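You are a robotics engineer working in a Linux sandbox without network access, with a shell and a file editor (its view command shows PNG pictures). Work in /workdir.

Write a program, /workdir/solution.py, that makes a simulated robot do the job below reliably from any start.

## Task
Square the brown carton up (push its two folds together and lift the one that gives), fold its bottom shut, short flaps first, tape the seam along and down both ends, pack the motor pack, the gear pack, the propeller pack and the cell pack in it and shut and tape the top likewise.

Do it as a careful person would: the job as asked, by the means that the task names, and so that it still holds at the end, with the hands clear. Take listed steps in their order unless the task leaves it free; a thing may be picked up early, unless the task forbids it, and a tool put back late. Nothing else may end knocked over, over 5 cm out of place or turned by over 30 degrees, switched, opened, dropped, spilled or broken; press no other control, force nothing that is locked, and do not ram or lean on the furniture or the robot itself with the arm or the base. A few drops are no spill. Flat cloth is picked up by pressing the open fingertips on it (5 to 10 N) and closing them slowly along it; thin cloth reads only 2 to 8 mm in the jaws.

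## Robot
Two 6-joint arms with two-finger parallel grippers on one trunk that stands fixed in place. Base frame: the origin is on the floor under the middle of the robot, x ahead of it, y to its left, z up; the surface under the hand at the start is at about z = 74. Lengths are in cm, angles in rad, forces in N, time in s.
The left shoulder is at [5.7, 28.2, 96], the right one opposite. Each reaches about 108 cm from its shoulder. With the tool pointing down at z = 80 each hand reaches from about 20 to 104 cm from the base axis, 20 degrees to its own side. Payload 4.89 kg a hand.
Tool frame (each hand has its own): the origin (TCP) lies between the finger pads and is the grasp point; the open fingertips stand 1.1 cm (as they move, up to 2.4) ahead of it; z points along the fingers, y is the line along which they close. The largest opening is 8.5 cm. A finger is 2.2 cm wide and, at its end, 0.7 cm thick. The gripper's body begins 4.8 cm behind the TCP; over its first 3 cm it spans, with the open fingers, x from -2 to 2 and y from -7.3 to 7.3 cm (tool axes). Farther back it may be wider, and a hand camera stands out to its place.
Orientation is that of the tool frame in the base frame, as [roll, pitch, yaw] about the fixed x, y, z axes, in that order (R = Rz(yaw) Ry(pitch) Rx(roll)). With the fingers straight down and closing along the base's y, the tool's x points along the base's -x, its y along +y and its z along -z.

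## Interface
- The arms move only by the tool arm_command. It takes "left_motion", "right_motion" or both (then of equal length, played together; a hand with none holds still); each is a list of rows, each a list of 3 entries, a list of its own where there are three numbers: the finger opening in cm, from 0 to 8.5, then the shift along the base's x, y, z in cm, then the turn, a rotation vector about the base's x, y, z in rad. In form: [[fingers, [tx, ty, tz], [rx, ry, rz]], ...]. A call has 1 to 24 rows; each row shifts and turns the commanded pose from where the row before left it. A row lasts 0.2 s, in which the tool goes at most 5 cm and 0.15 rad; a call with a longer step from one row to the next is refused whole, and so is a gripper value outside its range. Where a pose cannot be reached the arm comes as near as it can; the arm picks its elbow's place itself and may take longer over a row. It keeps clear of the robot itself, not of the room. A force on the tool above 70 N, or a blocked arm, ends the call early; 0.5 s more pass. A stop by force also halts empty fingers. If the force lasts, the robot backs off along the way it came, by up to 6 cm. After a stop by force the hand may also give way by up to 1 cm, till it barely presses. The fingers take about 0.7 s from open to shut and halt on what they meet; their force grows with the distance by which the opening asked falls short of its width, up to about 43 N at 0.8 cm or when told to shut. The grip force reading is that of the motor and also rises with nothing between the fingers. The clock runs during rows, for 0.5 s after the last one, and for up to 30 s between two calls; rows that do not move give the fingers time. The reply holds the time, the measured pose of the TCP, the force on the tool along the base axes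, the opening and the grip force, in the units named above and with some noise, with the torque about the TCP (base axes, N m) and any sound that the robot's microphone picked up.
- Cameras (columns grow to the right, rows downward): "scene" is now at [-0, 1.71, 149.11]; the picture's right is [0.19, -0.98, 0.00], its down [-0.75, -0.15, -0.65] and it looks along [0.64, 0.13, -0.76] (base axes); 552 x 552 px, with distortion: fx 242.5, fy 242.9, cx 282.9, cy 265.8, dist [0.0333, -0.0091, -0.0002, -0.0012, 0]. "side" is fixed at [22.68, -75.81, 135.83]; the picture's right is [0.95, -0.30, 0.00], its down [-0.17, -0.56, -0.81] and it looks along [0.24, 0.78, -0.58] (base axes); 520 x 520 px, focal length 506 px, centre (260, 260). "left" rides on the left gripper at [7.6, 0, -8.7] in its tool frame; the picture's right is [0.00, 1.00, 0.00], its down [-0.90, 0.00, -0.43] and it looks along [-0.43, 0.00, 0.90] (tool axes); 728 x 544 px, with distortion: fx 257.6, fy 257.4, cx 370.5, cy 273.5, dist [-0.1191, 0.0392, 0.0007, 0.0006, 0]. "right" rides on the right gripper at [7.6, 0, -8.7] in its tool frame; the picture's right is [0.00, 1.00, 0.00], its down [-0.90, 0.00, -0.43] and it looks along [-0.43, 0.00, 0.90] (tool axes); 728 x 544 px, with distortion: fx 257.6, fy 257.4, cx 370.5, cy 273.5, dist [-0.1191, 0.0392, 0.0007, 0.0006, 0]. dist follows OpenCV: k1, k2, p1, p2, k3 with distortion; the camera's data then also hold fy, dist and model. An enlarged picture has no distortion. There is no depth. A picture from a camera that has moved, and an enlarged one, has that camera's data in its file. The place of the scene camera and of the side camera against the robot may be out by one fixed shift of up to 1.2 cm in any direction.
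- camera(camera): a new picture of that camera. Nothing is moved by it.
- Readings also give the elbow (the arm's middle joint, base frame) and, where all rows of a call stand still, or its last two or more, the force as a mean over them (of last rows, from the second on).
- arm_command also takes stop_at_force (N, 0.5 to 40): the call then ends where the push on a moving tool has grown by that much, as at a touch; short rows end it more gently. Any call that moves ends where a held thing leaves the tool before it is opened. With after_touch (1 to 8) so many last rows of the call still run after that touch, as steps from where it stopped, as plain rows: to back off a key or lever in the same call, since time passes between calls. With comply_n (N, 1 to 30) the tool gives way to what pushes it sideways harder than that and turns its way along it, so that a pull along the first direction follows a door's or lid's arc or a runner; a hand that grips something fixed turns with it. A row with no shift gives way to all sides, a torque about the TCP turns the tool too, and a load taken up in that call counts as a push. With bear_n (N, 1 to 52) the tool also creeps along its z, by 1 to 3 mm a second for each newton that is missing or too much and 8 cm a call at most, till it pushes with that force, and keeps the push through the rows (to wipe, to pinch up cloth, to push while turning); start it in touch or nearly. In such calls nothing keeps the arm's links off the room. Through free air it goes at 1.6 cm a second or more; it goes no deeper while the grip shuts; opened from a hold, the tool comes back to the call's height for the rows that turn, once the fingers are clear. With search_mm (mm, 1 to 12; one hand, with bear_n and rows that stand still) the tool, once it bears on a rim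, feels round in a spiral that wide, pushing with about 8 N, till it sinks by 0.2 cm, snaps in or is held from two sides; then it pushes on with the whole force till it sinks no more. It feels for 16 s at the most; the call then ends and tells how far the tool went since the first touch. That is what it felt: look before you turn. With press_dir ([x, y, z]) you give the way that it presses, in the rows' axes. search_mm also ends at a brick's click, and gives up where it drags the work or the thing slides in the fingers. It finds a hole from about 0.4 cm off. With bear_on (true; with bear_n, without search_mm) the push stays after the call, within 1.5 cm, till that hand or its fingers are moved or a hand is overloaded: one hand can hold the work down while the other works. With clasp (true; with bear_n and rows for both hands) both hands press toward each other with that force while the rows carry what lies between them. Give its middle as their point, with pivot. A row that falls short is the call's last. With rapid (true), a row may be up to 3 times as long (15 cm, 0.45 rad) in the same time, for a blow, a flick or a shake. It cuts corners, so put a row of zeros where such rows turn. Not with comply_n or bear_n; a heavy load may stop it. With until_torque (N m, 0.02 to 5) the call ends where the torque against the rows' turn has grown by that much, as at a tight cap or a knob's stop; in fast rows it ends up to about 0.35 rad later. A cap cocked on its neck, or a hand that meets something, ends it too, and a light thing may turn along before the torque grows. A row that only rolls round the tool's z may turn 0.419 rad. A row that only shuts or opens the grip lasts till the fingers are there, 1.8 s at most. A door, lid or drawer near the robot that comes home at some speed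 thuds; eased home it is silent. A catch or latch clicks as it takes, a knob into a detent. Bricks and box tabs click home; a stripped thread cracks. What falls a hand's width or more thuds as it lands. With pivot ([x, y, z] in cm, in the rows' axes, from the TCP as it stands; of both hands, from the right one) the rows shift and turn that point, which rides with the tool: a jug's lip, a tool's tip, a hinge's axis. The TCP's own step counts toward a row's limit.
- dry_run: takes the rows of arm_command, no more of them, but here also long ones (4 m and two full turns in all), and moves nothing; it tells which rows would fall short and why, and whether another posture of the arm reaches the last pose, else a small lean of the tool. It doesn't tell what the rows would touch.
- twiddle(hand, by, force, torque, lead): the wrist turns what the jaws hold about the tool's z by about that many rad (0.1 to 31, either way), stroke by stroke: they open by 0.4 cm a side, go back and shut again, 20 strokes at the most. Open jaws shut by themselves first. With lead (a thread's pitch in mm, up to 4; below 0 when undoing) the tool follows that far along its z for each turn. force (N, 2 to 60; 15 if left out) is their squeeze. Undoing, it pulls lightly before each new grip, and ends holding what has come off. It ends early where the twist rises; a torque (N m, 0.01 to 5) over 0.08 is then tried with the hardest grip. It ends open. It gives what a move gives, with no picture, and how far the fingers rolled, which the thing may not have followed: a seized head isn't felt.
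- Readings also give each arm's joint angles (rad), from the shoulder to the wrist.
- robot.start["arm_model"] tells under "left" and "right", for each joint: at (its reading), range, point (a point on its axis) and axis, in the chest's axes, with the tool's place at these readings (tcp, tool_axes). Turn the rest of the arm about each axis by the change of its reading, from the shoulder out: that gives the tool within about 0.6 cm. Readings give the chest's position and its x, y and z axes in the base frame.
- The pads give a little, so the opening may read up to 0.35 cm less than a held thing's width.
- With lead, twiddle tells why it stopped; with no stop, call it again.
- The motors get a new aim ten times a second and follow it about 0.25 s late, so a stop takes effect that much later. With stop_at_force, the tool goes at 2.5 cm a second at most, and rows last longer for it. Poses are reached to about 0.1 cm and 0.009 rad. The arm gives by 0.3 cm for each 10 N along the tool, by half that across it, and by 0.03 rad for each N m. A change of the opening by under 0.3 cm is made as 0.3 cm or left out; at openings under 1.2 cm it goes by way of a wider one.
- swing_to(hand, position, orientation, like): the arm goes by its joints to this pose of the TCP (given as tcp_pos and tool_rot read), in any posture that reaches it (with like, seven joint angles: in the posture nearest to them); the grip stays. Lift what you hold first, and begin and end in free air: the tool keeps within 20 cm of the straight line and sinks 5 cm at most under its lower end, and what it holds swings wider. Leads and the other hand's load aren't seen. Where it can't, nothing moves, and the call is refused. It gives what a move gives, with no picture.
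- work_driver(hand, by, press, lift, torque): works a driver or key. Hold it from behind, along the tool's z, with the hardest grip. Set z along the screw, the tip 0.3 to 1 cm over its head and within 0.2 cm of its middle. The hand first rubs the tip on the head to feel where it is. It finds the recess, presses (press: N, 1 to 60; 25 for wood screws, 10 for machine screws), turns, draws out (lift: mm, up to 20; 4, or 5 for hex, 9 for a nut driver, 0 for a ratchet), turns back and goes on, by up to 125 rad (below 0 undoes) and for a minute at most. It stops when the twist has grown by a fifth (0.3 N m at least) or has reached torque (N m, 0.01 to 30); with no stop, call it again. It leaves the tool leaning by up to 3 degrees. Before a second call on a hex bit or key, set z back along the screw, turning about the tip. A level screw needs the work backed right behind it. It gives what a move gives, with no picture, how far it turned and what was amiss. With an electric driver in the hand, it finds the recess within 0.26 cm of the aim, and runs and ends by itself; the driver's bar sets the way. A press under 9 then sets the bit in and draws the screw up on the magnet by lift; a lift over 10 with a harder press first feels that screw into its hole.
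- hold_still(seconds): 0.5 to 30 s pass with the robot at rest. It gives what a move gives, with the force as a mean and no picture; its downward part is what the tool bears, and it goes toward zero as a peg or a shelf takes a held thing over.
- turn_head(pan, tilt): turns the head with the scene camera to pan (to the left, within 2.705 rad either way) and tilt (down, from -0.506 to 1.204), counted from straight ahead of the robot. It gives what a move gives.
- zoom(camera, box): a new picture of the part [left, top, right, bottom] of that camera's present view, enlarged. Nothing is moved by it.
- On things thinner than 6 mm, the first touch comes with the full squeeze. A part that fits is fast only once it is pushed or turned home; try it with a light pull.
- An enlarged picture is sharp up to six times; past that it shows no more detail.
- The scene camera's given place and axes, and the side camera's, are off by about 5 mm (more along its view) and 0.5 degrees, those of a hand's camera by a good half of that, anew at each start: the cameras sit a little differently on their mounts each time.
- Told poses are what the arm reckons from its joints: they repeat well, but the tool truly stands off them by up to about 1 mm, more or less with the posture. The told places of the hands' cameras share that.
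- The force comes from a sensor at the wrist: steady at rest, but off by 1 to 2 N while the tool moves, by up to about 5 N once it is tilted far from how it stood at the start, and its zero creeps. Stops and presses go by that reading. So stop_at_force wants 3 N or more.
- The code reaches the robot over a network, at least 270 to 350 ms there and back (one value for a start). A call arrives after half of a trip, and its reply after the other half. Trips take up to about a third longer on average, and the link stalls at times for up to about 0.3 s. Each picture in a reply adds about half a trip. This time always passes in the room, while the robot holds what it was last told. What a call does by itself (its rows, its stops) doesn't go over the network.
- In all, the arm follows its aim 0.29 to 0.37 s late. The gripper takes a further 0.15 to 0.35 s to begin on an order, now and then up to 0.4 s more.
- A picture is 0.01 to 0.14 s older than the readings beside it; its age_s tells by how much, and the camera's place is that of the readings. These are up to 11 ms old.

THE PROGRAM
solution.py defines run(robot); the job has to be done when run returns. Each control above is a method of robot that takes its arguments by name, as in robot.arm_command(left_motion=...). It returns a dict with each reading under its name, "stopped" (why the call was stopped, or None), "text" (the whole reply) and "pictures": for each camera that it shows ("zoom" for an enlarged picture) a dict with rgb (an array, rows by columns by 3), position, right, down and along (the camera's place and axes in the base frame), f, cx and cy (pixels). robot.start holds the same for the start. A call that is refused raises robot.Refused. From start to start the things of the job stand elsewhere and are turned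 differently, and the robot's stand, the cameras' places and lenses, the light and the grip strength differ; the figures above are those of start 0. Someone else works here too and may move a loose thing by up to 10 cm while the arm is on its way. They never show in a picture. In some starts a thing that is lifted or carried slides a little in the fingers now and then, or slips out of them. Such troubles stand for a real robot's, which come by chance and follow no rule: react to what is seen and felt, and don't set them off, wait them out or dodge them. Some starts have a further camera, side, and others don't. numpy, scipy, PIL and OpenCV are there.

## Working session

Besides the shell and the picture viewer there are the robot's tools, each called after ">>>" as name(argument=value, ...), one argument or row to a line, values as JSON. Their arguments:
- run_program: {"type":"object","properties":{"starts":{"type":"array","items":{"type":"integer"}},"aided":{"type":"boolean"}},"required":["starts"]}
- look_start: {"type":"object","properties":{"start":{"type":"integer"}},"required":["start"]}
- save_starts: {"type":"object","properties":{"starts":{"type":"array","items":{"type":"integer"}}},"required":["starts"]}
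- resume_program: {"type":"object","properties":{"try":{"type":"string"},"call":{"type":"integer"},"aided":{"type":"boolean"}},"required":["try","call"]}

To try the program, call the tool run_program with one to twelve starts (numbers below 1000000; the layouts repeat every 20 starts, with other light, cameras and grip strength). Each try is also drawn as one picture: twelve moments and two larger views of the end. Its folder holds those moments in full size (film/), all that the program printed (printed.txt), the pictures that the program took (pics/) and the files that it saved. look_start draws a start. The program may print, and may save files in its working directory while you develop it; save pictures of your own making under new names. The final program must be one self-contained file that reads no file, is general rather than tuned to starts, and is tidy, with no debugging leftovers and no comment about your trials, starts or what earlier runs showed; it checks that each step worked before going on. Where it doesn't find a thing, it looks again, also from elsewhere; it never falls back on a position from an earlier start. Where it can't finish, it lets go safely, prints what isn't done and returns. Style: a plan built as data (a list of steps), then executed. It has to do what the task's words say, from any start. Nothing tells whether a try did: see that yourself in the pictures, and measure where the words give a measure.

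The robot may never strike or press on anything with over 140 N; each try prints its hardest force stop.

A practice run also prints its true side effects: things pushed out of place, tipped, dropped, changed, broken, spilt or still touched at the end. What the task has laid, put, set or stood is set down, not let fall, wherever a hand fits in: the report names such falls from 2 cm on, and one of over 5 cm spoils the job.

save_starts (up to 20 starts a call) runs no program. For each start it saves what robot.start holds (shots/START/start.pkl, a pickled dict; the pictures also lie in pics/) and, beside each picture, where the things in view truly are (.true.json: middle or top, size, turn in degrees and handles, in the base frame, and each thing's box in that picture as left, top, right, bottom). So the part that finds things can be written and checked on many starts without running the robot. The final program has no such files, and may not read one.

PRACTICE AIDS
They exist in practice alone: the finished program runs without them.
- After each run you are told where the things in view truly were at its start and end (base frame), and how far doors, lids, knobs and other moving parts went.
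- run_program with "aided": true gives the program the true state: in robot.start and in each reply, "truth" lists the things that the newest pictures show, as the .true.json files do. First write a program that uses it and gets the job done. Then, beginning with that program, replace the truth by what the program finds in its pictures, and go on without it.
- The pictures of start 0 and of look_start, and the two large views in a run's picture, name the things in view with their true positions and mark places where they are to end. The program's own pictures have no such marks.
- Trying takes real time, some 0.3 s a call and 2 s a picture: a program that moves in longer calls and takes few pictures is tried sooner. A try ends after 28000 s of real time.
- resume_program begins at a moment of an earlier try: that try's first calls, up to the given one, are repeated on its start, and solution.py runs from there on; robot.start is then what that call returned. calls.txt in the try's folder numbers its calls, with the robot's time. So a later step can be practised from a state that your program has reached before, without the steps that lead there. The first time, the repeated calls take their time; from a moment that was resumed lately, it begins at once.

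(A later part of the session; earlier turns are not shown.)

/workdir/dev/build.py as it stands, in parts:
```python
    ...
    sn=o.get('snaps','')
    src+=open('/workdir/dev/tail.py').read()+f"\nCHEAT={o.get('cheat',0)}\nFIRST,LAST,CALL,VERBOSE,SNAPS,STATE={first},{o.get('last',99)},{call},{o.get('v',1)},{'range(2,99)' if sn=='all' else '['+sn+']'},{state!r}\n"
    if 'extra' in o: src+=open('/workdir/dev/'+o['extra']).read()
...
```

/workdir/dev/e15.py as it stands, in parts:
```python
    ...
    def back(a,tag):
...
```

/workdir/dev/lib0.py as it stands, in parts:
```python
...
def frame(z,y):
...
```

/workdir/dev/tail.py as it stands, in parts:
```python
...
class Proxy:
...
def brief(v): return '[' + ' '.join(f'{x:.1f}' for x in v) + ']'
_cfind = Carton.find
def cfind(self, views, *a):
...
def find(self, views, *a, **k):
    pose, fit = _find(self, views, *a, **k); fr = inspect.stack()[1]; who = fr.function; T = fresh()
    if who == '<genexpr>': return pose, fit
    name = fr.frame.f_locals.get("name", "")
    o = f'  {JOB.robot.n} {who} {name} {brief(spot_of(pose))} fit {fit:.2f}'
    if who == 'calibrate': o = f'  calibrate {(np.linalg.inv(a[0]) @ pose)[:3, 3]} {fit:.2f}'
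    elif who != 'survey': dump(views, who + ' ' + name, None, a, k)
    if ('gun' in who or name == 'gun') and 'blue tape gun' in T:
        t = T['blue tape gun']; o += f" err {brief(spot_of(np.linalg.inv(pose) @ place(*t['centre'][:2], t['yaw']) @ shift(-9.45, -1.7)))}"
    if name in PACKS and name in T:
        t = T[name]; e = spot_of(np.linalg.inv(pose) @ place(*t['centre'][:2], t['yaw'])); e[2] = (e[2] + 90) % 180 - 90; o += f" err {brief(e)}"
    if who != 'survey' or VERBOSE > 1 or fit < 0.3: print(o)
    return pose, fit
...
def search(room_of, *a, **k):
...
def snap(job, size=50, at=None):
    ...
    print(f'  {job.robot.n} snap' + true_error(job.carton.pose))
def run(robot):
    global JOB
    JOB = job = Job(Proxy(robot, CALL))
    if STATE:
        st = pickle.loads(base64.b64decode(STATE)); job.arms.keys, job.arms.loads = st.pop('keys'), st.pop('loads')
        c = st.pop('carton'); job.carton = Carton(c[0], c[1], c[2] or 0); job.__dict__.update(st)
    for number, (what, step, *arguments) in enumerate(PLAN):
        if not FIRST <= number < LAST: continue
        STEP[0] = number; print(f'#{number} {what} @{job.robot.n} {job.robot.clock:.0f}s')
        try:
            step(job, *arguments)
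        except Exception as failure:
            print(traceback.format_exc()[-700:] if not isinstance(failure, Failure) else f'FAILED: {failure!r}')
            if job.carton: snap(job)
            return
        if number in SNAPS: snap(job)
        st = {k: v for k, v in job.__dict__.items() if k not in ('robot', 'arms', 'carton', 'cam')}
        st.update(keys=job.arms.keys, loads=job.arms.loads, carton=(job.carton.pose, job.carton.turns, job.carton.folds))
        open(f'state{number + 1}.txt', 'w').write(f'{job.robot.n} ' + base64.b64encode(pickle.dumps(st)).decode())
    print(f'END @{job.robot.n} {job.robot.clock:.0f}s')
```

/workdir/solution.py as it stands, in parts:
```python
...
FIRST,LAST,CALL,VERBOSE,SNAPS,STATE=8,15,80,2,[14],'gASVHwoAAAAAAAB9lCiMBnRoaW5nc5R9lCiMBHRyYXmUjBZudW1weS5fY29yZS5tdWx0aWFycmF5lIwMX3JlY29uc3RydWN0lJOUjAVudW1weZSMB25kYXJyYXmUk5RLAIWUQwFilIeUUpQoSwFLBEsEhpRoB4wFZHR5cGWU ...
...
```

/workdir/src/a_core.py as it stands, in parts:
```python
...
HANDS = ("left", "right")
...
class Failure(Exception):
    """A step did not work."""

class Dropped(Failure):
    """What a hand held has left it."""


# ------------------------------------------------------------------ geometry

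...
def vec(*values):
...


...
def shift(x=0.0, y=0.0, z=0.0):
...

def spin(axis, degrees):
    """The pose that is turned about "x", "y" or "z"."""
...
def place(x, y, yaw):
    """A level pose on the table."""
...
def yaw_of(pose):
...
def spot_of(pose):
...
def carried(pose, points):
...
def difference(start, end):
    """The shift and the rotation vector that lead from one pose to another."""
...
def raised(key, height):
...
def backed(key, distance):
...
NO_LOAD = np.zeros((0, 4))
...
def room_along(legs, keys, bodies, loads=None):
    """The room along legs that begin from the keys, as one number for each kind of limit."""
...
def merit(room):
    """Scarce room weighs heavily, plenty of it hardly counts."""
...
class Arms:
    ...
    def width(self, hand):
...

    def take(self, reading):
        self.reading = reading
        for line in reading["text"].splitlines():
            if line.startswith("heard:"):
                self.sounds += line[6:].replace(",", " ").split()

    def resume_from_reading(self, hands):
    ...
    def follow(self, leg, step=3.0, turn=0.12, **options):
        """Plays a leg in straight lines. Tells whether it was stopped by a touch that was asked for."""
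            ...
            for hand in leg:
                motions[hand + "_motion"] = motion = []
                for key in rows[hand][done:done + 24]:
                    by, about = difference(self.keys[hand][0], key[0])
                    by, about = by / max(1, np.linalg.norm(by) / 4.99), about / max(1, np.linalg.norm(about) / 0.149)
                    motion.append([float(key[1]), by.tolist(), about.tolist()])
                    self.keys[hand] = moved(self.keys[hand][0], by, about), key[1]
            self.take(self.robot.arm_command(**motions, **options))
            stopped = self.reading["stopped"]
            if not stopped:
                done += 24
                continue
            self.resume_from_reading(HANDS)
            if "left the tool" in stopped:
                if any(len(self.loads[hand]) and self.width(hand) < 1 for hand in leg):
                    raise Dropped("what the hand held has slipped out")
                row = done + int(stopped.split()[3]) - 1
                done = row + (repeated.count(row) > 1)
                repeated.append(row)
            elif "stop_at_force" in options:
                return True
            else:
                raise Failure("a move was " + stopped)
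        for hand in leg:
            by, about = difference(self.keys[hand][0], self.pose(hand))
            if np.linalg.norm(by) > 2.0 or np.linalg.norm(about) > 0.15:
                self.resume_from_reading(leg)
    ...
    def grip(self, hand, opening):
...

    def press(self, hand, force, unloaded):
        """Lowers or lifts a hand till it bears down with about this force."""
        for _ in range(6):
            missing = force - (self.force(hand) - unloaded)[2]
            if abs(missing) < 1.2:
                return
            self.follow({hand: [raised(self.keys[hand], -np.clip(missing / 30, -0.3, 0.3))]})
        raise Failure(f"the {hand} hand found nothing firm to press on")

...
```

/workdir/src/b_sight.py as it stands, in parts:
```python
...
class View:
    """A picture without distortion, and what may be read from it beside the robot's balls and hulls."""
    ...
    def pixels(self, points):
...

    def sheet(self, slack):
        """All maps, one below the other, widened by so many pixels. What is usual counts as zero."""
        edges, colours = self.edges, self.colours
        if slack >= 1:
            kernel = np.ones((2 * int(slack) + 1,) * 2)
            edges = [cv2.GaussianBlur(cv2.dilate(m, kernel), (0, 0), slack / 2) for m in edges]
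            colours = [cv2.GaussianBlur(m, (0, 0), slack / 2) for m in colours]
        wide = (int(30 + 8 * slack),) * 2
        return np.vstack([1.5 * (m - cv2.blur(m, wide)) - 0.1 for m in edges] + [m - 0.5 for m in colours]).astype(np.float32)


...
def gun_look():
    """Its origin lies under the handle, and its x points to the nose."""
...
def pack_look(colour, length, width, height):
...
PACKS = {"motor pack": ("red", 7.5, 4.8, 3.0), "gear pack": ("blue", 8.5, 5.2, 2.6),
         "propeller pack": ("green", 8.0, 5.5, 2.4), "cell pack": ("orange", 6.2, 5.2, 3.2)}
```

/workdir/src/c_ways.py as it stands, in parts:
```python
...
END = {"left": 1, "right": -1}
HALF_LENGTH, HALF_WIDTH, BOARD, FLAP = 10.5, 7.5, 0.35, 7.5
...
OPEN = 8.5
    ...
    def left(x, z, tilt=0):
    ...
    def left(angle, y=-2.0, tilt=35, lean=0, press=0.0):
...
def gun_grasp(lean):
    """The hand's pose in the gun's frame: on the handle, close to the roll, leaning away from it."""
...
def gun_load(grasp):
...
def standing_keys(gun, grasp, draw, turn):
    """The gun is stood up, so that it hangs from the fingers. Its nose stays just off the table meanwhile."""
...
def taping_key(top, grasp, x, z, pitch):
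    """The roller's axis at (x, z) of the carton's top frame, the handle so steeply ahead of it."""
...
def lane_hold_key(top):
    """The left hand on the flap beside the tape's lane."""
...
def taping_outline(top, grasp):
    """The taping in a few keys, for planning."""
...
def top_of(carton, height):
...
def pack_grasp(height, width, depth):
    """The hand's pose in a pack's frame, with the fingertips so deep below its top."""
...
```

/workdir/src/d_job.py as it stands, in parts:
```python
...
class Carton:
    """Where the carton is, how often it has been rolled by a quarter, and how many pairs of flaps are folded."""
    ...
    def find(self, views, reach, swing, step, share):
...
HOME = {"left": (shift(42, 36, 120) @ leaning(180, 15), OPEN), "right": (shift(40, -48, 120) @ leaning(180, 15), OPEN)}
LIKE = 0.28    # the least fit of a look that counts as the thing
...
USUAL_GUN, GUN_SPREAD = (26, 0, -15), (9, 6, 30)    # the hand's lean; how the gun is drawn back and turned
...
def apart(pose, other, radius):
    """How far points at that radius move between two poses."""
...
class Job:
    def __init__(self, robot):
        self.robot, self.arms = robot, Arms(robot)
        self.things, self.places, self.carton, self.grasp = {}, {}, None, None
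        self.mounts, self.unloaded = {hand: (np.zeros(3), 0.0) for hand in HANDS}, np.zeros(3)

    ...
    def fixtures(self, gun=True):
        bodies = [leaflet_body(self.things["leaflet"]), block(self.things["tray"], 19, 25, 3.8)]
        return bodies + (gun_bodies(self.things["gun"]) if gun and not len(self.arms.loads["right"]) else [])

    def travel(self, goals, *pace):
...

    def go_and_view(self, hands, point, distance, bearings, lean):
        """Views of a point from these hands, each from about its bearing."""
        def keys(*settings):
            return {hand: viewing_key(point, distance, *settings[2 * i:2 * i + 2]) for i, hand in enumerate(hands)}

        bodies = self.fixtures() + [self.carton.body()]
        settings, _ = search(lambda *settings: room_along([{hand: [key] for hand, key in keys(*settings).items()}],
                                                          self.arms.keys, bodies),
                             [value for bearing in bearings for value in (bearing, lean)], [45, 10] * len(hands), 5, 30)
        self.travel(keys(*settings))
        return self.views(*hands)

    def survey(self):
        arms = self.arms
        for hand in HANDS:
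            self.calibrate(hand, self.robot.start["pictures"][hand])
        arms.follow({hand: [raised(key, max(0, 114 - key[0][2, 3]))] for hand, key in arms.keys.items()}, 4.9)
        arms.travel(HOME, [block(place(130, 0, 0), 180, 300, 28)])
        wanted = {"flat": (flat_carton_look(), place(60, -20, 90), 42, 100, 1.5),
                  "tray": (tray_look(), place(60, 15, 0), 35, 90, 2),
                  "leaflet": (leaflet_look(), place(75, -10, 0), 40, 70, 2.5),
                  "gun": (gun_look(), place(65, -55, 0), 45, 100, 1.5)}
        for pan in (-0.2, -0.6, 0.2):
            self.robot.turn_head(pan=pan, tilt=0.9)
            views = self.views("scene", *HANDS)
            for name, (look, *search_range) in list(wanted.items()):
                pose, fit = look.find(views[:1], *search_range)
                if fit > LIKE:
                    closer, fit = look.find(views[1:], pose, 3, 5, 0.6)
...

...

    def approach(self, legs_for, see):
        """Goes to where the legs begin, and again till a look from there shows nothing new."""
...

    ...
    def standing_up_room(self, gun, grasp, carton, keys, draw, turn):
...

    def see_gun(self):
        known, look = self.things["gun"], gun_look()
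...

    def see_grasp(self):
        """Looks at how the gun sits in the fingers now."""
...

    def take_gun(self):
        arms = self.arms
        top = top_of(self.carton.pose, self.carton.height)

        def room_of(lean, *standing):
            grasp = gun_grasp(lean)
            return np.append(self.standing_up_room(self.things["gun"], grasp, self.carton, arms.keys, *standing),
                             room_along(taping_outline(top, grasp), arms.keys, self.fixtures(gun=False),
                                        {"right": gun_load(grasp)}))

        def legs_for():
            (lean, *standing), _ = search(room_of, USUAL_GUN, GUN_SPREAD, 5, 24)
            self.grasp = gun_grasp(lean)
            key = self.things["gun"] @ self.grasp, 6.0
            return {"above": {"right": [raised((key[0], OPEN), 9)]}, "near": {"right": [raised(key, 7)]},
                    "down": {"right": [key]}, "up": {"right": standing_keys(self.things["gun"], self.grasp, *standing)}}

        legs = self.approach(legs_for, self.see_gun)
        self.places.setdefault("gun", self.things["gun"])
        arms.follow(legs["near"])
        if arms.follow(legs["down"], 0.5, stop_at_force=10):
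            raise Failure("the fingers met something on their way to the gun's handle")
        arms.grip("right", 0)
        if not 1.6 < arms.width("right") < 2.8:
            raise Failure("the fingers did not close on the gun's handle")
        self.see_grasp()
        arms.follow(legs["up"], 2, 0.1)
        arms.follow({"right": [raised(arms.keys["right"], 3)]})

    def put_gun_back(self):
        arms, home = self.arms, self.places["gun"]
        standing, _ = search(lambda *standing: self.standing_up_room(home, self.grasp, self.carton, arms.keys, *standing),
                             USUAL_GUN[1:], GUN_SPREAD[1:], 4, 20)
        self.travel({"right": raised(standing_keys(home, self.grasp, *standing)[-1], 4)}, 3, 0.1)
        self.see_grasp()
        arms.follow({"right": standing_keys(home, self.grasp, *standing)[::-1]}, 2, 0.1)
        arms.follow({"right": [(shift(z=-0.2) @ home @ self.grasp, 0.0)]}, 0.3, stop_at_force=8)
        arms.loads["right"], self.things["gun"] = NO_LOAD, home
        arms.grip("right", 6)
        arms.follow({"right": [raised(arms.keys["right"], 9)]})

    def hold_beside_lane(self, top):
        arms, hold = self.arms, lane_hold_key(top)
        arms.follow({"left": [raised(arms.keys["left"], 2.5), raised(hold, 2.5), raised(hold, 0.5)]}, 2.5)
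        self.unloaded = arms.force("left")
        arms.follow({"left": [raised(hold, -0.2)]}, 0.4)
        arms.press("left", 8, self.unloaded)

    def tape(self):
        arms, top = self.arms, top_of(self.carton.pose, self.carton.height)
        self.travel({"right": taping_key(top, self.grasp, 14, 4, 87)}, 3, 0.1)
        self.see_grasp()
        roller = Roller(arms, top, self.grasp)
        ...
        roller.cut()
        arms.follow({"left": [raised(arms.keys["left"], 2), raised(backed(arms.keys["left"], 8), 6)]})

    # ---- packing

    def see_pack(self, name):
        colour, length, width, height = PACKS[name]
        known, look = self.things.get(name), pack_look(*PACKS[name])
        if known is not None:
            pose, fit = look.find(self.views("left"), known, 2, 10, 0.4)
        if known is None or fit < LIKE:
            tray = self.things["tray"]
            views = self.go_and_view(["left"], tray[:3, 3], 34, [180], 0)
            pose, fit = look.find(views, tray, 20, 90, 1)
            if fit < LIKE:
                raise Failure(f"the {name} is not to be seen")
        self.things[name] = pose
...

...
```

>>> resume_program(
  try="047_start8",
  call=80,
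  aided=true,
)

```text
start 8: the program ran to its end; ended at 273 s after 44 calls; force stops 0; side effects: none; picture: runs/050_start8/film.png
truly, at the start (base frame, cm): brown carton middle [49.0, -13.7, 74.2], turned -91.0 degrees; motor pack middle [55.6, 19.9, 75.9], turned -20.0 degrees; brown carton inside top [45.0, -13.6, 81.8], turned -91.0 degrees; gear pack middle [52.6, 11.4, 75.7], turned -20.0 degrees; propeller pack middle [67.0, 15.8, 75.6], turned -20.0 degrees; cell pack middle [63.9, 7.4, 76.0], turned -20.0 degrees; brown carton back top flap middle [57.2, -28.8, 75.1], turned to 0.0 degrees (shut 90.0, open 0.0); brown carton right top flap middle [56.7, -31.8, 74.4], turned to -0.0 degrees (shut 90.0, open 0.0); packing tray middle [59.8, 13.6, 74.7], turned -110.0 degrees; brown carton back wall middle [48.8, -28.7, 75.1], turned to 178.0 degrees (shut 90.0, open 0.0); brown carton front top flap middle [57.4, -13.8, 74.2], turned to 0.0 degrees (shut 90.0, open 0.0); carton leaflet middle [84.1, -23.7, 87.3], turned -96.0 degrees; brown carton left top flap middle [57.0, -10.8, 74.8], turned to 0.0 degrees (shut 90.0, open 0.0); brown carton right wall middle [48.7, -31.7, 74.4], turned to 2.0 degrees (shut 90.0, open 0.0); brown carton left wall middle [49.0, -10.7, 74.8], turned to 2.0 degrees (shut 90.0, open 0.0); brown carton back bottom flap middle [40.4, -28.6, 75.1], turned to 0.0 degrees (shut 90.0, open 0.0)
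truly, at the end (base frame, cm): brown carton middle [44.0, -18.9, 86.1], turned -117.0 degrees; motor pack middle [55.6, 19.9, 75.9], turned -20.0 degrees; brown carton inside top [50.8, -22.5, 90.1], turned -117.0 degrees; gear pack middle [52.6, 11.4, 75.7], turned -20.0 degrees; propeller pack middle [67.0, 15.8, 75.6], turned -20.0 degrees; cell pack middle [63.9, 7.4, 76.0], turned -20.0 degrees; brown carton front bottom flap middle [47.4, -20.7, 90.7], turned to 90.3 degrees (shut 90.0, open 0.0); brown carton right bottom flap middle [47.6, -28.9, 90.3], turned to 90.0 degrees (shut 90.0, open 0.0); brown carton back bottom flap middle [53.9, -24.8, 90.7], turned to 90.3 degrees (shut 90.0, open 0.0); brown carton right wall middle [45.7, -32.2, 86.1], turned to 87.5 degrees (shut 90.0, open 0.0); blue tape gun middle [52.0, -60.3, 76.9], turned -29.0 degrees; brown carton left wall middle [55.6, -13.3, 86.1], turned to 87.5 degrees (shut 90.0, open 0.0); brown carton back wall middle [57.3, -26.6, 86.1], turned to 92.5 degrees (shut 90.0, open 0.0); brown carton front top flap middle [44.1, -19.0, 77.8], turned to 1.5 degrees (shut 90.0, open 0.0); brown carton right top flap middle [45.7, -32.2, 78.2], turned to -0.0 degrees (shut 90.0, open 0.0); brown carton back top flap middle [57.2, -26.5, 77.8], turned to 1.1 degrees (shut 90.0, open 0.0)
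truly, parts that move: brown carton back top flap turns from 90 (shut) to 0 (open) degrees: 0 at the start, 0 to 6.2 on the way, 1.1 at the end; brown carton right top flap turns from 90 (shut) to 0 (open) degrees: -0 at the start, -0 to -0 on the way, -0 at the end; brown carton back wall turns from 90 (shut) to 0 (open) degrees: 178 at the start, 92.5 to 178 on the way, 92.5 at the end; brown carton front top flap turns from 90 (shut) to 0 (open) degrees: 0 at the start, 0 to 2.3 on the way, 1.5 at the end; brown carton left top flap turns from 90 (shut) to 0 (open) degrees: 0 at the start, 0 to 0 on the way, 0 at the end; brown carton right wall turns from 90 (shut) to 0 (open) degrees: 2 at the start, 2 to 87.5 on the way, 87.5 at the end; brown carton left wall turns from 90 (shut) to 0 (open) degrees: 2 at the start, 2 to 87.5 on the way, 87.5 at the end; brown carton back bottom flap turns from 90 (shut) to 0 (open) degrees: 0 at the start, 0 to 90.3 on the way, 90.3 at the end
5s move:1000 r5 l[1.2 0.1 6.9] R[-1.7 -2.4 5.1]w2.20 [ 8.    1.01 80.  ] heard: rip
  98 227s move:1000 r4 l[1.3 0.0 7.2] R[-1.6 -2.7 4.8]w2.20 [ 6.5   0.98 74.  ] heard: rip
  99 229s move:1000 r3 l[-0.2 0.6 6.3] R[1.0 -2.7 3.9]w2.20 [ 5.    0.94 70.  ] heard: rip
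  100 231s hold_beside_lane:1351 r7 L[1.4 -0.5 -1.3]w3.02 r[-2.7 -2.8 -0.5] STOP row 3 (left hand): the held thing left the tool;  heard: rip
  101 233s hold_beside_lane:1351 r5 L[2.0 0.1 -0.2]w3.02 r[-2.9 -2.8 -1.8]
  102 234s hold_beside_lane:1353 r2 L[2.2 -0.2 3.2]w3.02 r[-2.7 -3.1 -1.6]
  103 235s press:368 r1 L[2.5 0.4 5.4]w3.02 r[-2.7 -3.1 -1.9]
  104 236s press:368 r1 L[2.7 0.5 6.6]w3.02 r[-2.8 -3.0 -1.9]
  105 238s press:368 r1 L[2.5 0.9 7.1]w3.02 r[-2.8 -3.0 -1.8]
  106 239s move:1000 r1 l[2.7 -0.1 6.6] R[-4.8 -2.3 13.3]w2.20 [ 5.    0.72 70.  ]
  107 241s move:1000 r4 l[2.6 -0.0 7.0] R[-1.7 -2.8 6.2]w2.20 [ 2.    0.87 70.  ] heard: rip
  108 243s move:1000 r4 l[2.7 -0.2 6.9] R[-1.8 -2.7 5.7]w2.20 [-1.    0.87 70.  ] heard: rip
  109 245s move:1000 r5 l[2.9 -0.0 6.9] R[-2.1 -3.0 5.5]w2.20 [-4.    0.85 67.  ] heard: rip
  110 247s move:1000 r7 l[2.7 -0.2 7.0] R[-2.0 -2.4 3.0]w2.20 [-7.    0.83 57.  ] heard: rip
  111 250s move:1000 r7 l[2.4 0.3 7.3] R[-2.2 -2.8 2.8]w2.20 [-9.8   0.75 47.  ] heard: rip
  112 253s move:1000 r12 l[2.5 0.2 7.4] R[-3.0 -2.1 -3.9]w2.20 [-12.57  -1.2   35.  ]
  113 254s move:1000 r1 l[2.8 -0.3 6.9] R[-7.2 -2.5 -2.9]w2.20 [-11.88  -1.2   35.  ] heard: rip
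  114 255s move:1000 r1 l[3.5 -0.4 7.1] R[-8.2 -2.3 -2.5]w2.20 [-11.68  -1.2   35.  ]
  115 257s move:1000 r2 l[4.0 0.4 7.8] R[-8.3 -1.9 -2.0]w2.20 [-11.65  -2.73  35.  ] heard: rip
  116 258s move:1000 r2 l[4.3 -0.1 7.4] R[-7.8 -1.9 -2.1]w2.20 [-11.62  -4.27  35.  ] heard: rip
  117 260s move:1000 r2 l[4.0 0.0 7.8] R[-8.1 -2.1 -2.1]w2.20 [-11.57  -5.8   35.  ]
  118 262s move:1000 r4 l[3.9 -0.3 7.0] R[-6.8 -2.8 -4.5]w2.20 [-11.57  -5.8   43.  ]
  119 263s move:1000 r3 l[4.1 -0.2 7.0] R[-5.9 -3.1 -4.2]w2.20 [-11.81  -5.8   49.  ] heard: snap
  120 266s move:1000 r7 l[3.5 -0.5 7.1] R[-3.1 -2.5 -4.4]w2.20 [-15.57   4.    55.  ]
  121 268s tape:1373 r5 L[1.5 -0.2 -1.1]w3.02 r[-3.1 -2.5 -4.4]
#9 put the tape gun back @121 268s
  122 271s travel:405 r11 l[1.9 -0.3 -1.4] R[-2.6 -2.3 1.0]w0.00 STOP row 11 (right hand): the held thing left the tool
FAILED: Dropped('what the hand held has slipped out')
  124 snap F[ 0.34  8.45 12.1 ] B[-0.01 -6.92 12.1 ] R[-10.5    0.56  12.1 ] dyaw 1.8 bbf=90 bw=92 fbf=90 rbf=90 rw=88
```

```bash
cd /workdir && python3 - <<'E'
p='/workdir/src/a_core.py'; s=open(p).read()
s=s.replace('''class Dropped(Failure):
    """What a hand held has left it."""


''','')
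s=s.replace('''            stopped = self.reading["stopped"]
            if not stopped:
                done += 24
                continue
            self.resume_from_reading(HANDS)
            if "left the tool" in stopped:
                if any(len(self.loads[hand]) and self.width(hand) < 1 for hand in leg):
                    raise Dropped("what the hand held has slipped out")
                row''','''            stopped = self.reading["stopped"]
            if stopped:
                self.resume_from_reading(HANDS)
            for hand in leg:
                if self.holds(hand) and self.width(hand) < self.keys[hand][1] + 0.15:
                    self.loads[hand] = NO_LOAD
                    raise Failure(f"what the {hand} hand held has slipped out")
            if not stopped:
                done += 24
            elif "left the tool" in stopped:
                row''')
s=s.replace('''    def take(self, reading):''','''    def holds(self, hand):
        return len(self.loads[hand]) > 0

    def take(self, reading):''')
s=s.replace('''    def press(self, hand,''','''    def release(self, hand, opening):
        self.loads[hand] = NO_LOAD
        self.grip(hand, opening)

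    def press(self, hand,''')
open(p,'w').write(s)

p='/workdir/src/b_sight.py'; s=open(p).read()
s=s.replace('''    def sheet(self, slack):''','''    def tints(self, points):
        """At each point, how much more red than blue there is, or NaN where it is not in view."""
        red, _, blue = cv2.split(cv2.blur(self.rgb, (3, 3)))
        u, v = self.pixels(points).astype(np.float32).T[:, None]
        tint = np.where(self.open, (red - blue) / (red + blue + 0.05), np.float32("nan"))
        return cv2.remap(tint, u, v, cv2.INTER_NEAREST, borderValue=math.nan)[0]

    def sheet(self, slack):''')
s=s.replace('''         "propeller pack": ("green", 8.0, 5.5, 2.4), "cell pack": ("orange", 6.2, 5.2, 3.2)}''','''         "propeller pack": ("green", 8.0, 5.5, 2.4), "cell pack": ("orange", 6.2, 5.2, 3.2)}
GUN = "tape gun"
LOOKS = {GUN: gun_look(), **{name: pack_look(*kind) for name, kind in PACKS.items()}}''')
open(p,'w').write(s)

p='/workdir/src/d_job.py'; s=open(p).read()
s=s.replace('self.things["gun"]','self.things[GUN]').replace('self.places["gun"]','self.places[GUN]').replace('setdefault("gun"','setdefault(GUN').replace('"gun": (gun_look(),','GUN: (LOOKS[GUN],')
s=s.replace('not len(self.arms.loads["right"])','not self.arms.holds("right")')
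s=s.replace('self.mounts, self.unloaded = {hand: (np.zeros(3), 0.0) for hand in HANDS}, np.zeros(3)','self.mounts, self.unloaded = {hand: (np.zeros(3), 0.0) for hand in HANDS}, None')
a=s.index('    def see_gun(self):'); b=s.index('    def see_grasp(self):')
s=s[:a]+s[b:]
s=s.replace('''    def approach(self, legs_for, see):''','''    def see_thing(self, name, hand):
        """Looks from where the hand is, then from above the thing's last place, then all over the table."""
        look, known = LOOKS[name], self.things[name]
        middle = shift(*look.marks[:, :3].mean(0) * (1, 1, 0))

        def from_above(pose):
            views = self.go_and_view([hand], (pose @ middle)[:3, 3], 38, [180], 0)
            return look.find(views, pose @ middle, 24, 180, 1.5 if name == GUN else 1.0)

        pose, fit = look.find(self.views(hand), known, 3, 10, 0.5, share=0.4)
        if fit < LIKE or apart(pose, known, 5) > 2.8:
            pose, fit = from_above(known)
        if fit < 0.9 * LIKE:
            self.travel({hand: HOME[hand]})
            self.robot.turn_head(pan=math.atan2(known[1, 3], known[0, 3]), tilt=0.9)
            pose, fit = from_above(look.find(self.views("scene"), known, 45, 180, 2)[0])
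        if fit < 0.9 * LIKE:
            raise Failure(f"the {name} is not to be seen")
        self.things[name] = pose
        return apart(pose @ middle, known @ middle, 0)

    def approach(self, legs_for, see):''')
a=s.index('    def take_gun(self):'); b=s.index('    def hold_beside_lane(')
s=s[:a]+'''    def take_gun(self):
        arms, top = self.arms, top_of(self.carton.pose, self.carton.height)

        def room_of(lean, *standing):
            grasp = gun_grasp(lean)
            return np.append(self.standing_up_room(self.things[GUN], grasp, self.carton, arms.keys, *standing),
                             room_along(taping_outline(top, grasp), arms.keys, self.fixtures(gun=False),
                                        {"right": gun_load(grasp)}))

        def legs_for():
            (lean, *standing), _ = search(room_of, USUAL_GUN, GUN_SPREAD, 5, 24)
            self.grasp = gun_grasp(lean)
            key = self.things[GUN] @ self.grasp, 6.0
            return {"above": {"right": [raised((key[0], OPEN), 9)]}, "near": {"right": [raised(key, 7)]},
                    "down": {"right": [key]}, "up": {"right": standing_keys(self.things[GUN], self.grasp, *standing)}}

        if arms.holds("right"):
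            self.lay_gun_down()
        legs = self.approach(legs_for, lambda: self.see_thing(GUN, "right"))
        arms.follow(legs["near"])
        if arms.follow(legs["down"], 0.5, stop_at_force=10):
            raise Failure("the fingers met something on their way to the gun's handle")
        arms.grip("right", 0)
        if not 1.6 < arms.width("right") < 2.8:
            raise Failure("the fingers did not close on the gun's handle")
        self.see_grasp()
        self.places.setdefault(GUN, arms.pose("right") @ np.linalg.inv(self.grasp))
        self.places[GUN] = place(*spot_of(self.places[GUN]))
        arms.follow(legs["up"], 2, 0.1)
        arms.follow({"right": [raised(arms.keys["right"], 3)]})

    def lay_gun_down(self):
        arms, home = self.arms, self.places[GUN]
        standing, _ = search(lambda *standing: self.standing_up_room(home, self.grasp, self.carton, arms.keys, *standing),
                             USUAL_GUN[1:], GUN_SPREAD[1:], 4, 20)
        self.travel({"right": raised(standing_keys(home, self.grasp, *standing)[-1], 3)}, 3, 0.1)
        self.see_grasp()
        arms.follow({"right": standing_keys(home, self.grasp, *standing)[::-1]}, 2, 0.1)
        arms.follow({"right": [(shift(z=-0.2) @ home @ self.grasp, 0.0)]}, 0.3, stop_at_force=8)
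        arms.release("right", 6)
        self.things[GUN] = home
        arms.follow({"right": [raised((arms.keys["right"][0], OPEN), 9)]})

    def put_gun_back(self):
        """Fetches it first if it lies out of its place."""
        for _ in range(3):
            if self.arms.holds("right"):
                self.lay_gun_down()
            self.see_thing(GUN, "right")
            by, turn = difference(self.places[GUN] @ shift(9), self.things[GUN] @ shift(9))
            if np.linalg.norm(by) < 2.5 and np.linalg.norm(turn) < 0.2:
                return
            self.take_gun()
        raise Failure("the tape gun does not stay in its place")

'''+s[b:]
s=s.replace('''        arms, hold = self.arms, lane_hold_key(top)
        arms.follow({"left": [raised(arms.keys["left"], 2.5), raised(hold, 2.5), raised(hold, 0.5)]}, 2.5)
''','''        arms, hold = self.arms, lane_hold_key(top)
        if self.unloaded is None:
            self.travel({"left": raised(hold, 4)})
        arms.follow({"left": [raised(arms.keys["left"], 2.5), raised(hold, 2.5), raised(hold, 0.5)]}, 2.5)
''')
s=s.replace('''        self.travel({"right": taping_key(top, self.grasp, 14, 4, 87)}, 3, 0.1)
''','''        if self.unloaded is None:
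            self.hold_beside_lane(top)
        self.travel({"right": taping_key(top, self.grasp, 14, 4, 87)}, 3, 0.1)
''')
s=s.replace('''        arms.follow({"left": [raised(arms.keys["left"], 2), raised(backed(arms.keys["left"], 8), 6)]})
''','''        arms.follow({"left": [raised(arms.keys["left"], 2), raised(backed(arms.keys["left"], 8), 6)]})
        self.unloaded = None

    def check_tape(self):
        """Each hand looks at its half of the seam and at its end wall, where the tape is redder than the card."""
        top = top_of(self.carton.pose, self.carton.height)
        for hand in HANDS:
            end = END[hand]
            view, = self.go_and_view([hand], carried(top, vec(8 * end, 0, -1)), 26, [yaw_of(top) + 90 - 90 * end], 25, 12)
            top = top_of(self.carton.find([view], 3, 8, 0.8, 0.15)[0], self.carton.height)
            for part, points in (("seam", [(end * x, 0, 0) for x in (0, 3, 6, 9)]), ("end", [(end * 10.7, 0, -z) for z in (2, 3, 4)])):
                left, *lane, right = (view.tints(carried(top, np.array(points) + Y * y)) for y in (-5, -0.8, 0.8, 5))
                if np.mean(abs(np.array(lane) - (left + right) / 2) > 0.05) < 0.8:
                    raise Failure(f"the tape is missing on the {hand} {part}")
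''')
s=s.replace('''    def go_and_view(self, hands, point, distance, bearings, lean):''','''    def go_and_view(self, hands, point, distance, bearings, lean, leeway=45):''').replace("[45, 10] * len(hands)","[leeway, 10] * len(hands)")
a=s.index('    def see_pack(self, name):')
s=s[:a]+'''    def find_packs(self):
        tray = self.things["tray"]
        views = self.go_and_view(["left"], tray[:3, 3], 36, [180], 0)
        for name in PACKS:
            self.things[name], _ = LOOKS[name].find(views, tray, 20, 90, 1)

    def pack(self, name, end, under):
        arms, (_, length, width, height) = self.arms, PACKS[name]
        grasp = pack_grasp(height, width, height - 0.75)
        floor = 2 * BOARD + (PACKS[under][3] if under else 0)

        def legs_for():
            keys = [(self.things[name] @ shift(z=0.4) @ spin("z", turn) @ grasp, width + 2) for turn in (0, 180)]
            key = max(keys, key=lambda key: merit(room_along([{"left": [key, raised(key, 10)]}], arms.keys, self.fixtures()[:1]))
                      - np.linalg.norm(difference(key[0], laid[0])[1]) / 3)
            return {"above": {"left": [raised(key, 10)]}, "near": {"left": [raised(key, 4)]}, "down": {"left": [key]}}

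        laid = self.carton.pose @ shift(4.6 * end, 0, floor) @ spin("z", 90 + 90 * end) @ grasp, width - 0.4
        legs = self.approach(legs_for, lambda: self.see_thing(name, "left"))
        arms.follow(legs["near"])
        if arms.follow(legs["down"], 0.5, stop_at_force=6):
            raise Failure(f"the fingers met something on their way to the {name}")
        arms.grip("left", width - 0.4)
        if arms.width("left") < width - 0.25:
            raise Failure(f"the fingers did not close on the {name}")
        arms.loads["left"] = np.array([[x, 0, grasp[2, 3] - height / 2, 2.4] for x in (-2, 2)])
        arms.follow({"left": [raised(arms.keys["left"], 6)]}, 3)
        self.travel({"left": raised(laid, 20 - floor)})
        arms.follow({"left": [raised(laid, 3.5)]}, 3)
        arms.follow({"left": [raised(laid, -0.3)]}, 0.4, stop_at_force=4)
        arms.release("left", width + 0.9)
        arms.follow({"left": [raised(arms.keys["left"], 19 - floor)]}, 4)

    # ---- after a failure, and at the end

    def withdraw(self, hands):
        """Opens the hands that hold nothing, and takes them up and away from the work."""
        arms = self.arms
        arms.resume_from_reading(HANDS)
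        for hand in hands:
            if hand == "left":
                self.unloaded = None
            if not arms.holds(hand):
                arms.grip(hand, min(OPEN, arms.width(hand) + 1.5))
        arms.follow({hand: [raised(backed(arms.keys[hand], 1.5), 1.5), raised(backed(arms.keys[hand], 4), 9)] for hand in hands}, 2)

    def go_home(self):
        self.travel(HOME)
'''
open(p,'w').write(s)

open('/workdir/src/e_plan.py','w').write('''

# ------------------------------------------------------------------ the plan

class Step:
    """After a failure these hands withdraw, and the plan goes on so many steps further back."""

    def __init__(self, what, action, *arguments, hands=HANDS, back=0):
        self.what, self.action, self.arguments, self.hands, self.back = what, action, arguments, hands, back


def closing(end):
    return [Step(f"fold the {end}'s short flaps", Job.fold_short_flaps),
            Step(f"fold the {end}'s long flaps", Job.fold_long_flaps, back=1),
            Step(f"take the tape gun for the {end}", Job.take_gun, hands=["right"]),
            Step(f"tape the {end}", Job.tape, hands=["right"], back=1),
            Step(f"put the tape gun back after the {end}", Job.put_gun_back, hands=["right"]),
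            Step(f"check the {end}'s tape", Job.check_tape, back=3)]


PLAN = [
    Step("find the things", Job.survey),
    Step("choose where to work", Job.choose_places),
    Step("square the carton up", Job.square_up),
    Step("turn it bottom up", Job.carry, "turning", 1),
    Step("set it down to work on", Job.carry, "work", 0),
    *closing("bottom"),
    Step("take the carton to where it can be turned", Job.carry, "turning", 0),
    Step("lay it on its side", Job.carry, "turning", 1),
    Step("stand it upright", Job.carry, "turning", 1),
    Step("set it down to pack", Job.carry, "work", 0),
    Step("find the packs", Job.find_packs),
    Step("pack the motor pack", Job.pack, "motor pack", 1, None, hands=["left"]),
    Step("pack the gear pack", Job.pack, "gear pack", -1, None, hands=["left"]),
    Step("pack the propeller pack", Job.pack, "propeller pack", 1, "motor pack", hands=["left"]),
    Step("pack the cell pack", Job.pack, "cell pack", -1, "gear pack", hands=["left"]),
    *closing("top"),
    Step("take the hands clear", Job.go_home),
]
TRIES = 4


def run(robot):
    job, number, failures = Job(robot), 0, [0] * len(PLAN)
    while number < len(PLAN):
        step = PLAN[number]
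        try:
            step.action(job, *step.arguments)
            number += 1
        except (Failure, robot.Refused) as failure:
            print(f"Could not {step.what}: {failure}.")
            failures[number] += 1
            if failures[number] == TRIES:
                print("Not done: " + "; ".join(left.what for left in PLAN[number:]) + ".")
                return
            job.withdraw(step.hands)
            number -= step.back
    print("Done.")
''')

p='/workdir/dev/tail.py'; s=open(p).read()
s=s.replace("('gun' in who or name == 'gun')","(name == GUN)").replace('''name = fr.frame.f_locals.get("name", "")''','''name = fr.frame.f_locals.get("name", "") or next((k for k, l in LOOKS.items() if l is self), "")''')
a=s.index('def run(robot):')
s=s[:a]+'''_run, _Job = run, Job
class Stop(BaseException): pass
def wrap(number, step):
    action = step.action
    def act(job, *a):
        if number < FIRST and not STEP[0]: return
        if number >= LAST: raise Stop
        STEP[0] = number; print(f'#{number} {step.what} @{job.robot.n} {job.robot.clock:.0f}s')
        try: action(job, *a)
        except Failure:
            if job.carton and VERBOSE: snap(job)
            raise
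        if number in SNAPS: snap(job)
        st = {k: v for k, v in job.__dict__.items() if k not in ('robot', 'arms', 'carton', 'cam')}
        st.update(keys=job.arms.keys, loads=job.arms.loads, carton=(job.carton.pose, job.carton.turns, job.carton.folds))
        open(f'state{number + 1}.txt', 'w').write(f'{job.robot.n} ' + base64.b64encode(pickle.dumps(st)).decode())
    step.action = act
def run(robot):
    global JOB, Job
    JOB = job = _Job(Proxy(robot, CALL)); Job = lambda robot: job
    if STATE:
        st = pickle.loads(base64.b64decode(STATE)); job.arms.keys, job.arms.loads = st.pop('keys'), st.pop('loads')
        c = st.pop('carton'); job.carton = Carton(c[0], c[1], c[2] or 0); job.__dict__.update(st)
        for d in (job.things, job.places):
            if 'gun' in d: d[GUN] = d.pop('gun')
    for number, step in enumerate(PLAN): wrap(number, step)
    try: _run(job.robot)
    except Stop: pass
    except Exception: print(traceback.format_exc()[-900:])
    print(f'END @{job.robot.n} {job.robot.clock:.0f}s')
    if QUIET: print(' ' * 1500)
'''
s=s.replace("_cfind = Carton.find",'''_tints = View.tints
def tints(self, points):
    t = _tints(self, points)
    if VERBOSE > 1: print('    tints', t)
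    return t
View.tints = tints
_cfind = Carton.find''')
open(p,'w').write(s)
p='/workdir/dev/build.py'; s=open(p).read()
s=s.replace("CHEAT={o.get('cheat',0)}","QUIET={o.get('quiet',1)}\\nCHEAT={o.get('cheat',0)}")
open(p,'w').write(s)
E
python3 dev/build.py dev run=050 first=9 last=20 v=1 snaps=12,13,19
```

```text
resume 050_start8 121
```

>>> resume_program(
  try="050_start8",
  call=121,
  aided=true,
)

```text
start 8: the program ran to its end; ended at 532 s after 106 calls; force stops 0; side effects: none; picture: runs/051_start8/film.png
truly, at the start (base frame, cm): brown carton middle [49.0, -13.7, 74.2], turned -91.0 degrees; motor pack middle [55.6, 19.9, 75.9], turned -20.0 degrees; brown carton inside top [45.0, -13.6, 81.8], turned -91.0 degrees; gear pack middle [52.6, 11.4, 75.7], turned -20.0 degrees; propeller pack middle [67.0, 15.8, 75.6], turned -20.0 degrees; cell pack middle [63.9, 7.4, 76.0], turned -20.0 degrees; brown carton back top flap middle [57.2, -28.8, 75.1], turned to 0.0 degrees (shut 90.0, open 0.0); brown carton right top flap middle [56.7, -31.8, 74.4], turned to -0.0 degrees (shut 90.0, open 0.0); packing tray middle [59.8, 13.6, 74.7], turned -110.0 degrees; brown carton back wall middle [48.8, -28.7, 75.1], turned to 178.0 degrees (shut 90.0, open 0.0); brown carton front top flap middle [57.4, -13.8, 74.2], turned to 0.0 degrees (shut 90.0, open 0.0); carton leaflet middle [84.1, -23.7, 87.3], turned -96.0 degrees; brown carton left top flap middle [57.0, -10.8, 74.8], turned to 0.0 degrees (shut 90.0, open 0.0); brown carton right wall middle [48.7, -31.7, 74.4], turned to 2.0 degrees (shut 90.0, open 0.0); brown carton left wall middle [49.0, -10.7, 74.8], turned to 2.0 degrees (shut 90.0, open 0.0); brown carton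 back bottom flap middle [40.4, -28.6, 75.1], turned to 0.0 degrees (shut 90.0, open 0.0)
truly, at the end (base frame, cm): brown carton middle [57.2, -26.0, 78.7], turned -125.0 degrees; motor pack middle [53.3, -18.1, 76.2], turned 56.0 degrees; gear pack middle [48.1, -25.7, 76.0], turned -125.0 degrees; propeller pack middle [53.3, -18.1, 78.9], turned 55.0 degrees; cell pack middle [48.1, -25.8, 78.9], turned -125.0 degrees; brown carton right top flap middle [44.6, -30.7, 86.7], turned to -0.0 degrees (shut 90.0, open 0.0); brown carton right wall middle [44.6, -30.7, 78.7], turned to 87.6 degrees (shut 90.0, open 0.0); brown carton back top flap middle [44.2, -17.9, 87.1], turned to 0.9 degrees (shut 90.0, open 0.0); brown carton front top flap middle [57.1, -26.0, 87.1], turned to 1.4 degrees (shut 90.0, open 0.0); brown carton right bottom flap middle [46.7, -27.5, 74.6], turned to 89.8 degrees (shut 90.0, open 0.0); brown carton left top flap middle [56.7, -13.1, 86.7], turned to 0.0 degrees (shut 90.0, open 0.0); brown carton back wall middle [44.2, -17.8, 78.7], turned to 92.4 degrees (shut 90.0, open 0.0); brown carton front bottom flap middle [54.0, -23.9, 74.2], turned to 90.1 degrees (shut 90.0, open 0.0); brown carton back bottom flap middle [47.3, -20.0, 74.2], turned to 90.1 degrees (shut 90.0, open 0.0); brown carton left wall middle [56.7, -13.1, 78.7], turned to 87.6 degrees (shut 90.0, open 0.0); brown carton left bottom flap middle [54.7, -16.4, 74.6], turned to 89.8 degrees (shut 90.0, open 0.0)
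truly, parts that move: brown carton back top flap turns from 90 (shut) to 0 (open) degrees: 0 at the start, 0 to 6.1 on the way, 0.9 at the end; brown carton right top flap turns from 90 (shut) to 0 (open) degrees: -0 at the start, -0 to -0 on the way, -0 at the end; brown carton back wall turns from 90 (shut) to 0 (open) degrees: 178 at the start, 92.4 to 178 on the way, 92.4 at the end; brown carton front top flap turns from 90 (shut) to 0 (open) degrees: 0 at the start, 0 to 2.3 on the way, 1.4 at the end; brown carton left top flap turns from 90 (shut) to 0 (open) degrees: 0 at the start, 0 to 0 on the way, 0 at the end; brown carton right wall turns from 90 (shut) to 0 (open) degrees: 2 at the start, 2 to 87.6 on the way, 87.6 at the end; brown carton left wall turns from 90 (shut) to 0 (open) degrees: 2 at the start, 2 to 87.6 on the way, 87.6 at the end; brown carton back bottom flap turns from 90 (shut) to 0 (open) degrees: 0 at the start, 0 to 90.3 on the way, 90.1 at the end
P row 10 (left hand): the force on the tool changed
#17 pack the gear pack @188 432s
  191 see_thing gear pack [52.6 11.4 161.3] fit 0.36 err [-0.0 0.0 -1.3]
  198 460s pack:gear pack r10 L[0.5 -0.0 1.7]w5.11 r[-1.0 -0.5 -1.1] STOP row 10 (left hand): the force on the tool changed
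#18 pack the propeller pack @200 464s
  202 see_thing propeller pack [66.9 15.8 -19.8] fit 0.46 err [0.1 0.0 -0.2]
  210 492s pack:propeller pack r10 L[0.3 -0.2 1.2]w5.44 r[-1.2 -0.4 -1.0] STOP row 10 (left hand): the force on the tool changed
#19 pack the cell pack @212 495s
  215 see_thing cell pack [63.8 7.4 160.6] fit 0.21 err [-0.1 -0.0 -0.6]
  217 from_above cell pack [63.7 7.5 160.6] fit 0.26 err [-0.2 -0.0 -0.6]
  224 528s pack:cell pack r10 L[0.5 -0.0 -0.5]w5.18 r[-1.3 -0.6 -1.0] STOP row 9 (left hand): the force on the tool changed 
  227 snap F[ 0.33 -7.69  4.7 ] B[-0.3   7.67  4.7 ] L[10.67  0.05  4.7 ] R[-10.69   0.02   4.7 ] dyaw -0.4 bbf=90 bw=92 fbf=90 lbf=90 lw=88 rbf=90 rw=88
END @227 531s
```

```bash
cd /workdir && cat runs/051_start8/printed.txt | cut -c1-170
```

```text
#9 put the tape gun back after the bottom @121 268s
  123 grasp slide 0.1 turn -0.5 fit 0.64 err [-0.0 -0.1 -0.1]
  128 see_thing tape gun [51.5 -56.8 -19.1] fit 0.51 err [0.6 0.1 0.1]
#10 check the bottom's tape @128 283s
  131 carton 1,2 moved [0.2 0.9 1.0] fit 0.50 err [0.0 0.1 -0.8] bbf=90 bw=92 fbf=90 lbf=90 lw=88 rbf=90 rw=88
  133 carton 1,2 moved [-0.1 0.8 1.3] fit 0.23 err [-0.2 -0.0 -0.5] bbf=90 bw=92 fbf=90 lbf=90 lw=88 rbf=90 rw=88
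#11 take the carton to where it can be turned @133 300s
  136 carton 1,2 moved [0.2 0.8 1.9] fit 0.52 err [0.1 0.0 0.1] bbf=90 bw=92 fbf=90 lbf=90 lw=88 rbf=90 rw=88
#12 lay it on its side @142 318s
  145 carton 1,2 moved [-0.4 0.1 0.0] fit 0.55 err [-0.3 0.1 0.5] bbf=90 bw=92 fbf=90 lbf=90 lw=88 rbf=90 rw=88
  153 snap F[ 0.33  0.06 15.5 ] B[-0.27  0.09  0.2 ] L[10.74  0.22  7.8 ] R[-10.58   0.03   7.9 ] dyaw 0.5 bbf=90 bw=92 fbf=90 lbf=90 lw=88 rbf=90 rw=88
#13 stand it upright @153 342s
  157 carton 2,2 moved [-0.3 0.3 0.8] fit 0.52 err [-0.4 0.1 0.2] bbf=90 bw=92 fbf=90 lbf=90 lw=88 rbf=90 rw=88
  164 snap F[ 0.19 -7.74  4.7 ] B[-0.35  7.6   4.7 ] L[10.63 -0.08  4.7 ] R[-10.78   0.04   4.7 ] dyaw -0.5 bbf=90 bw=92 fbf=90 lbf=90 lw=88 rbf=90 rw=88
#14 set it down to pack @164 371s
  167 carton 3,2 moved [-0.2 -0.1 -0.9] fit 0.65 err [-0.1 -0.0 -0.5] bw=92 fbf=90 lbf=90 lw=88 rbf=90 rw=88
#15 find the packs @173 391s
  176 find_packs motor pack [55.6 19.9 160.2] fit 0.50 err [-0.0 -0.0 -0.2]
  176 find_packs gear pack [52.6 11.4 160.9] fit 0.54 err [-0.0 0.0 -0.9]
  176 find_packs propeller pack [66.8 15.8 -19.3] fit 0.45 err [0.2 0.0 -0.7]
  176 find_packs cell pack [63.7 7.5 160.6] fit 0.18 err [-0.2 0.0 -0.6]
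#16 pack the motor pack @176 401s
  178 see_thing motor pack [55.6 19.9 161.2] fit 0.45 err [0.0 0.0 -1.2]
  186 428s pack:motor pack r10 L[0.5 -0.0 1.2]w4.72 r[-1.1 -0.7 -1.0] STOP row 10 (left hand): the force on the tool changed
#17 pack the gear pack @188 432s
  191 see_thing gear pack [52.6 11.4 161.3] fit 0.36 err [-0.0 0.0 -1.3]
  198 460s pack:gear pack r10 L[0.5 -0.0 1.7]w5.11 r[-1.0 -0.5 -1.1] STOP row 10 (left hand): the force on the tool changed
#18 pack the propeller pack @200 464s
  202 see_thing propeller pack [66.9 15.8 -19.8] fit 0.46 err [0.1 0.0 -0.2]
  210 492s pack:propeller pack r10 L[0.3 -0.2 1.2]w5.44 r[-1.2 -0.4 -1.0] STOP row 10 (left hand): the force on the tool changed
#19 pack the cell pack @212 495s
  215 see_thing cell pack [63.8 7.4 160.6] fit 0.21 err [-0.1 -0.0 -0.6]
  217 from_above cell pack [63.7 7.5 160.6] fit 0.26 err [-0.2 -0.0 -0.6]
  224 528s pack:cell pack r10 L[0.5 -0.0 -0.5]w5.18 r[-1.3 -0.6 -1.0] STOP row 9 (left hand): the force on the tool changed 
  227 snap F[ 0.33 -7.69  4.7 ] B[-0.3   7.67  4.7 ] L[10.67  0.05  4.7 ] R[-10.69   0.02   4.7 ] dyaw -0.4 bbf=90 bw=92 fbf=90 lbf=90 lw=88 rbf=90 rw=88
END @227 531s
                                                                                                                                                                          
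```

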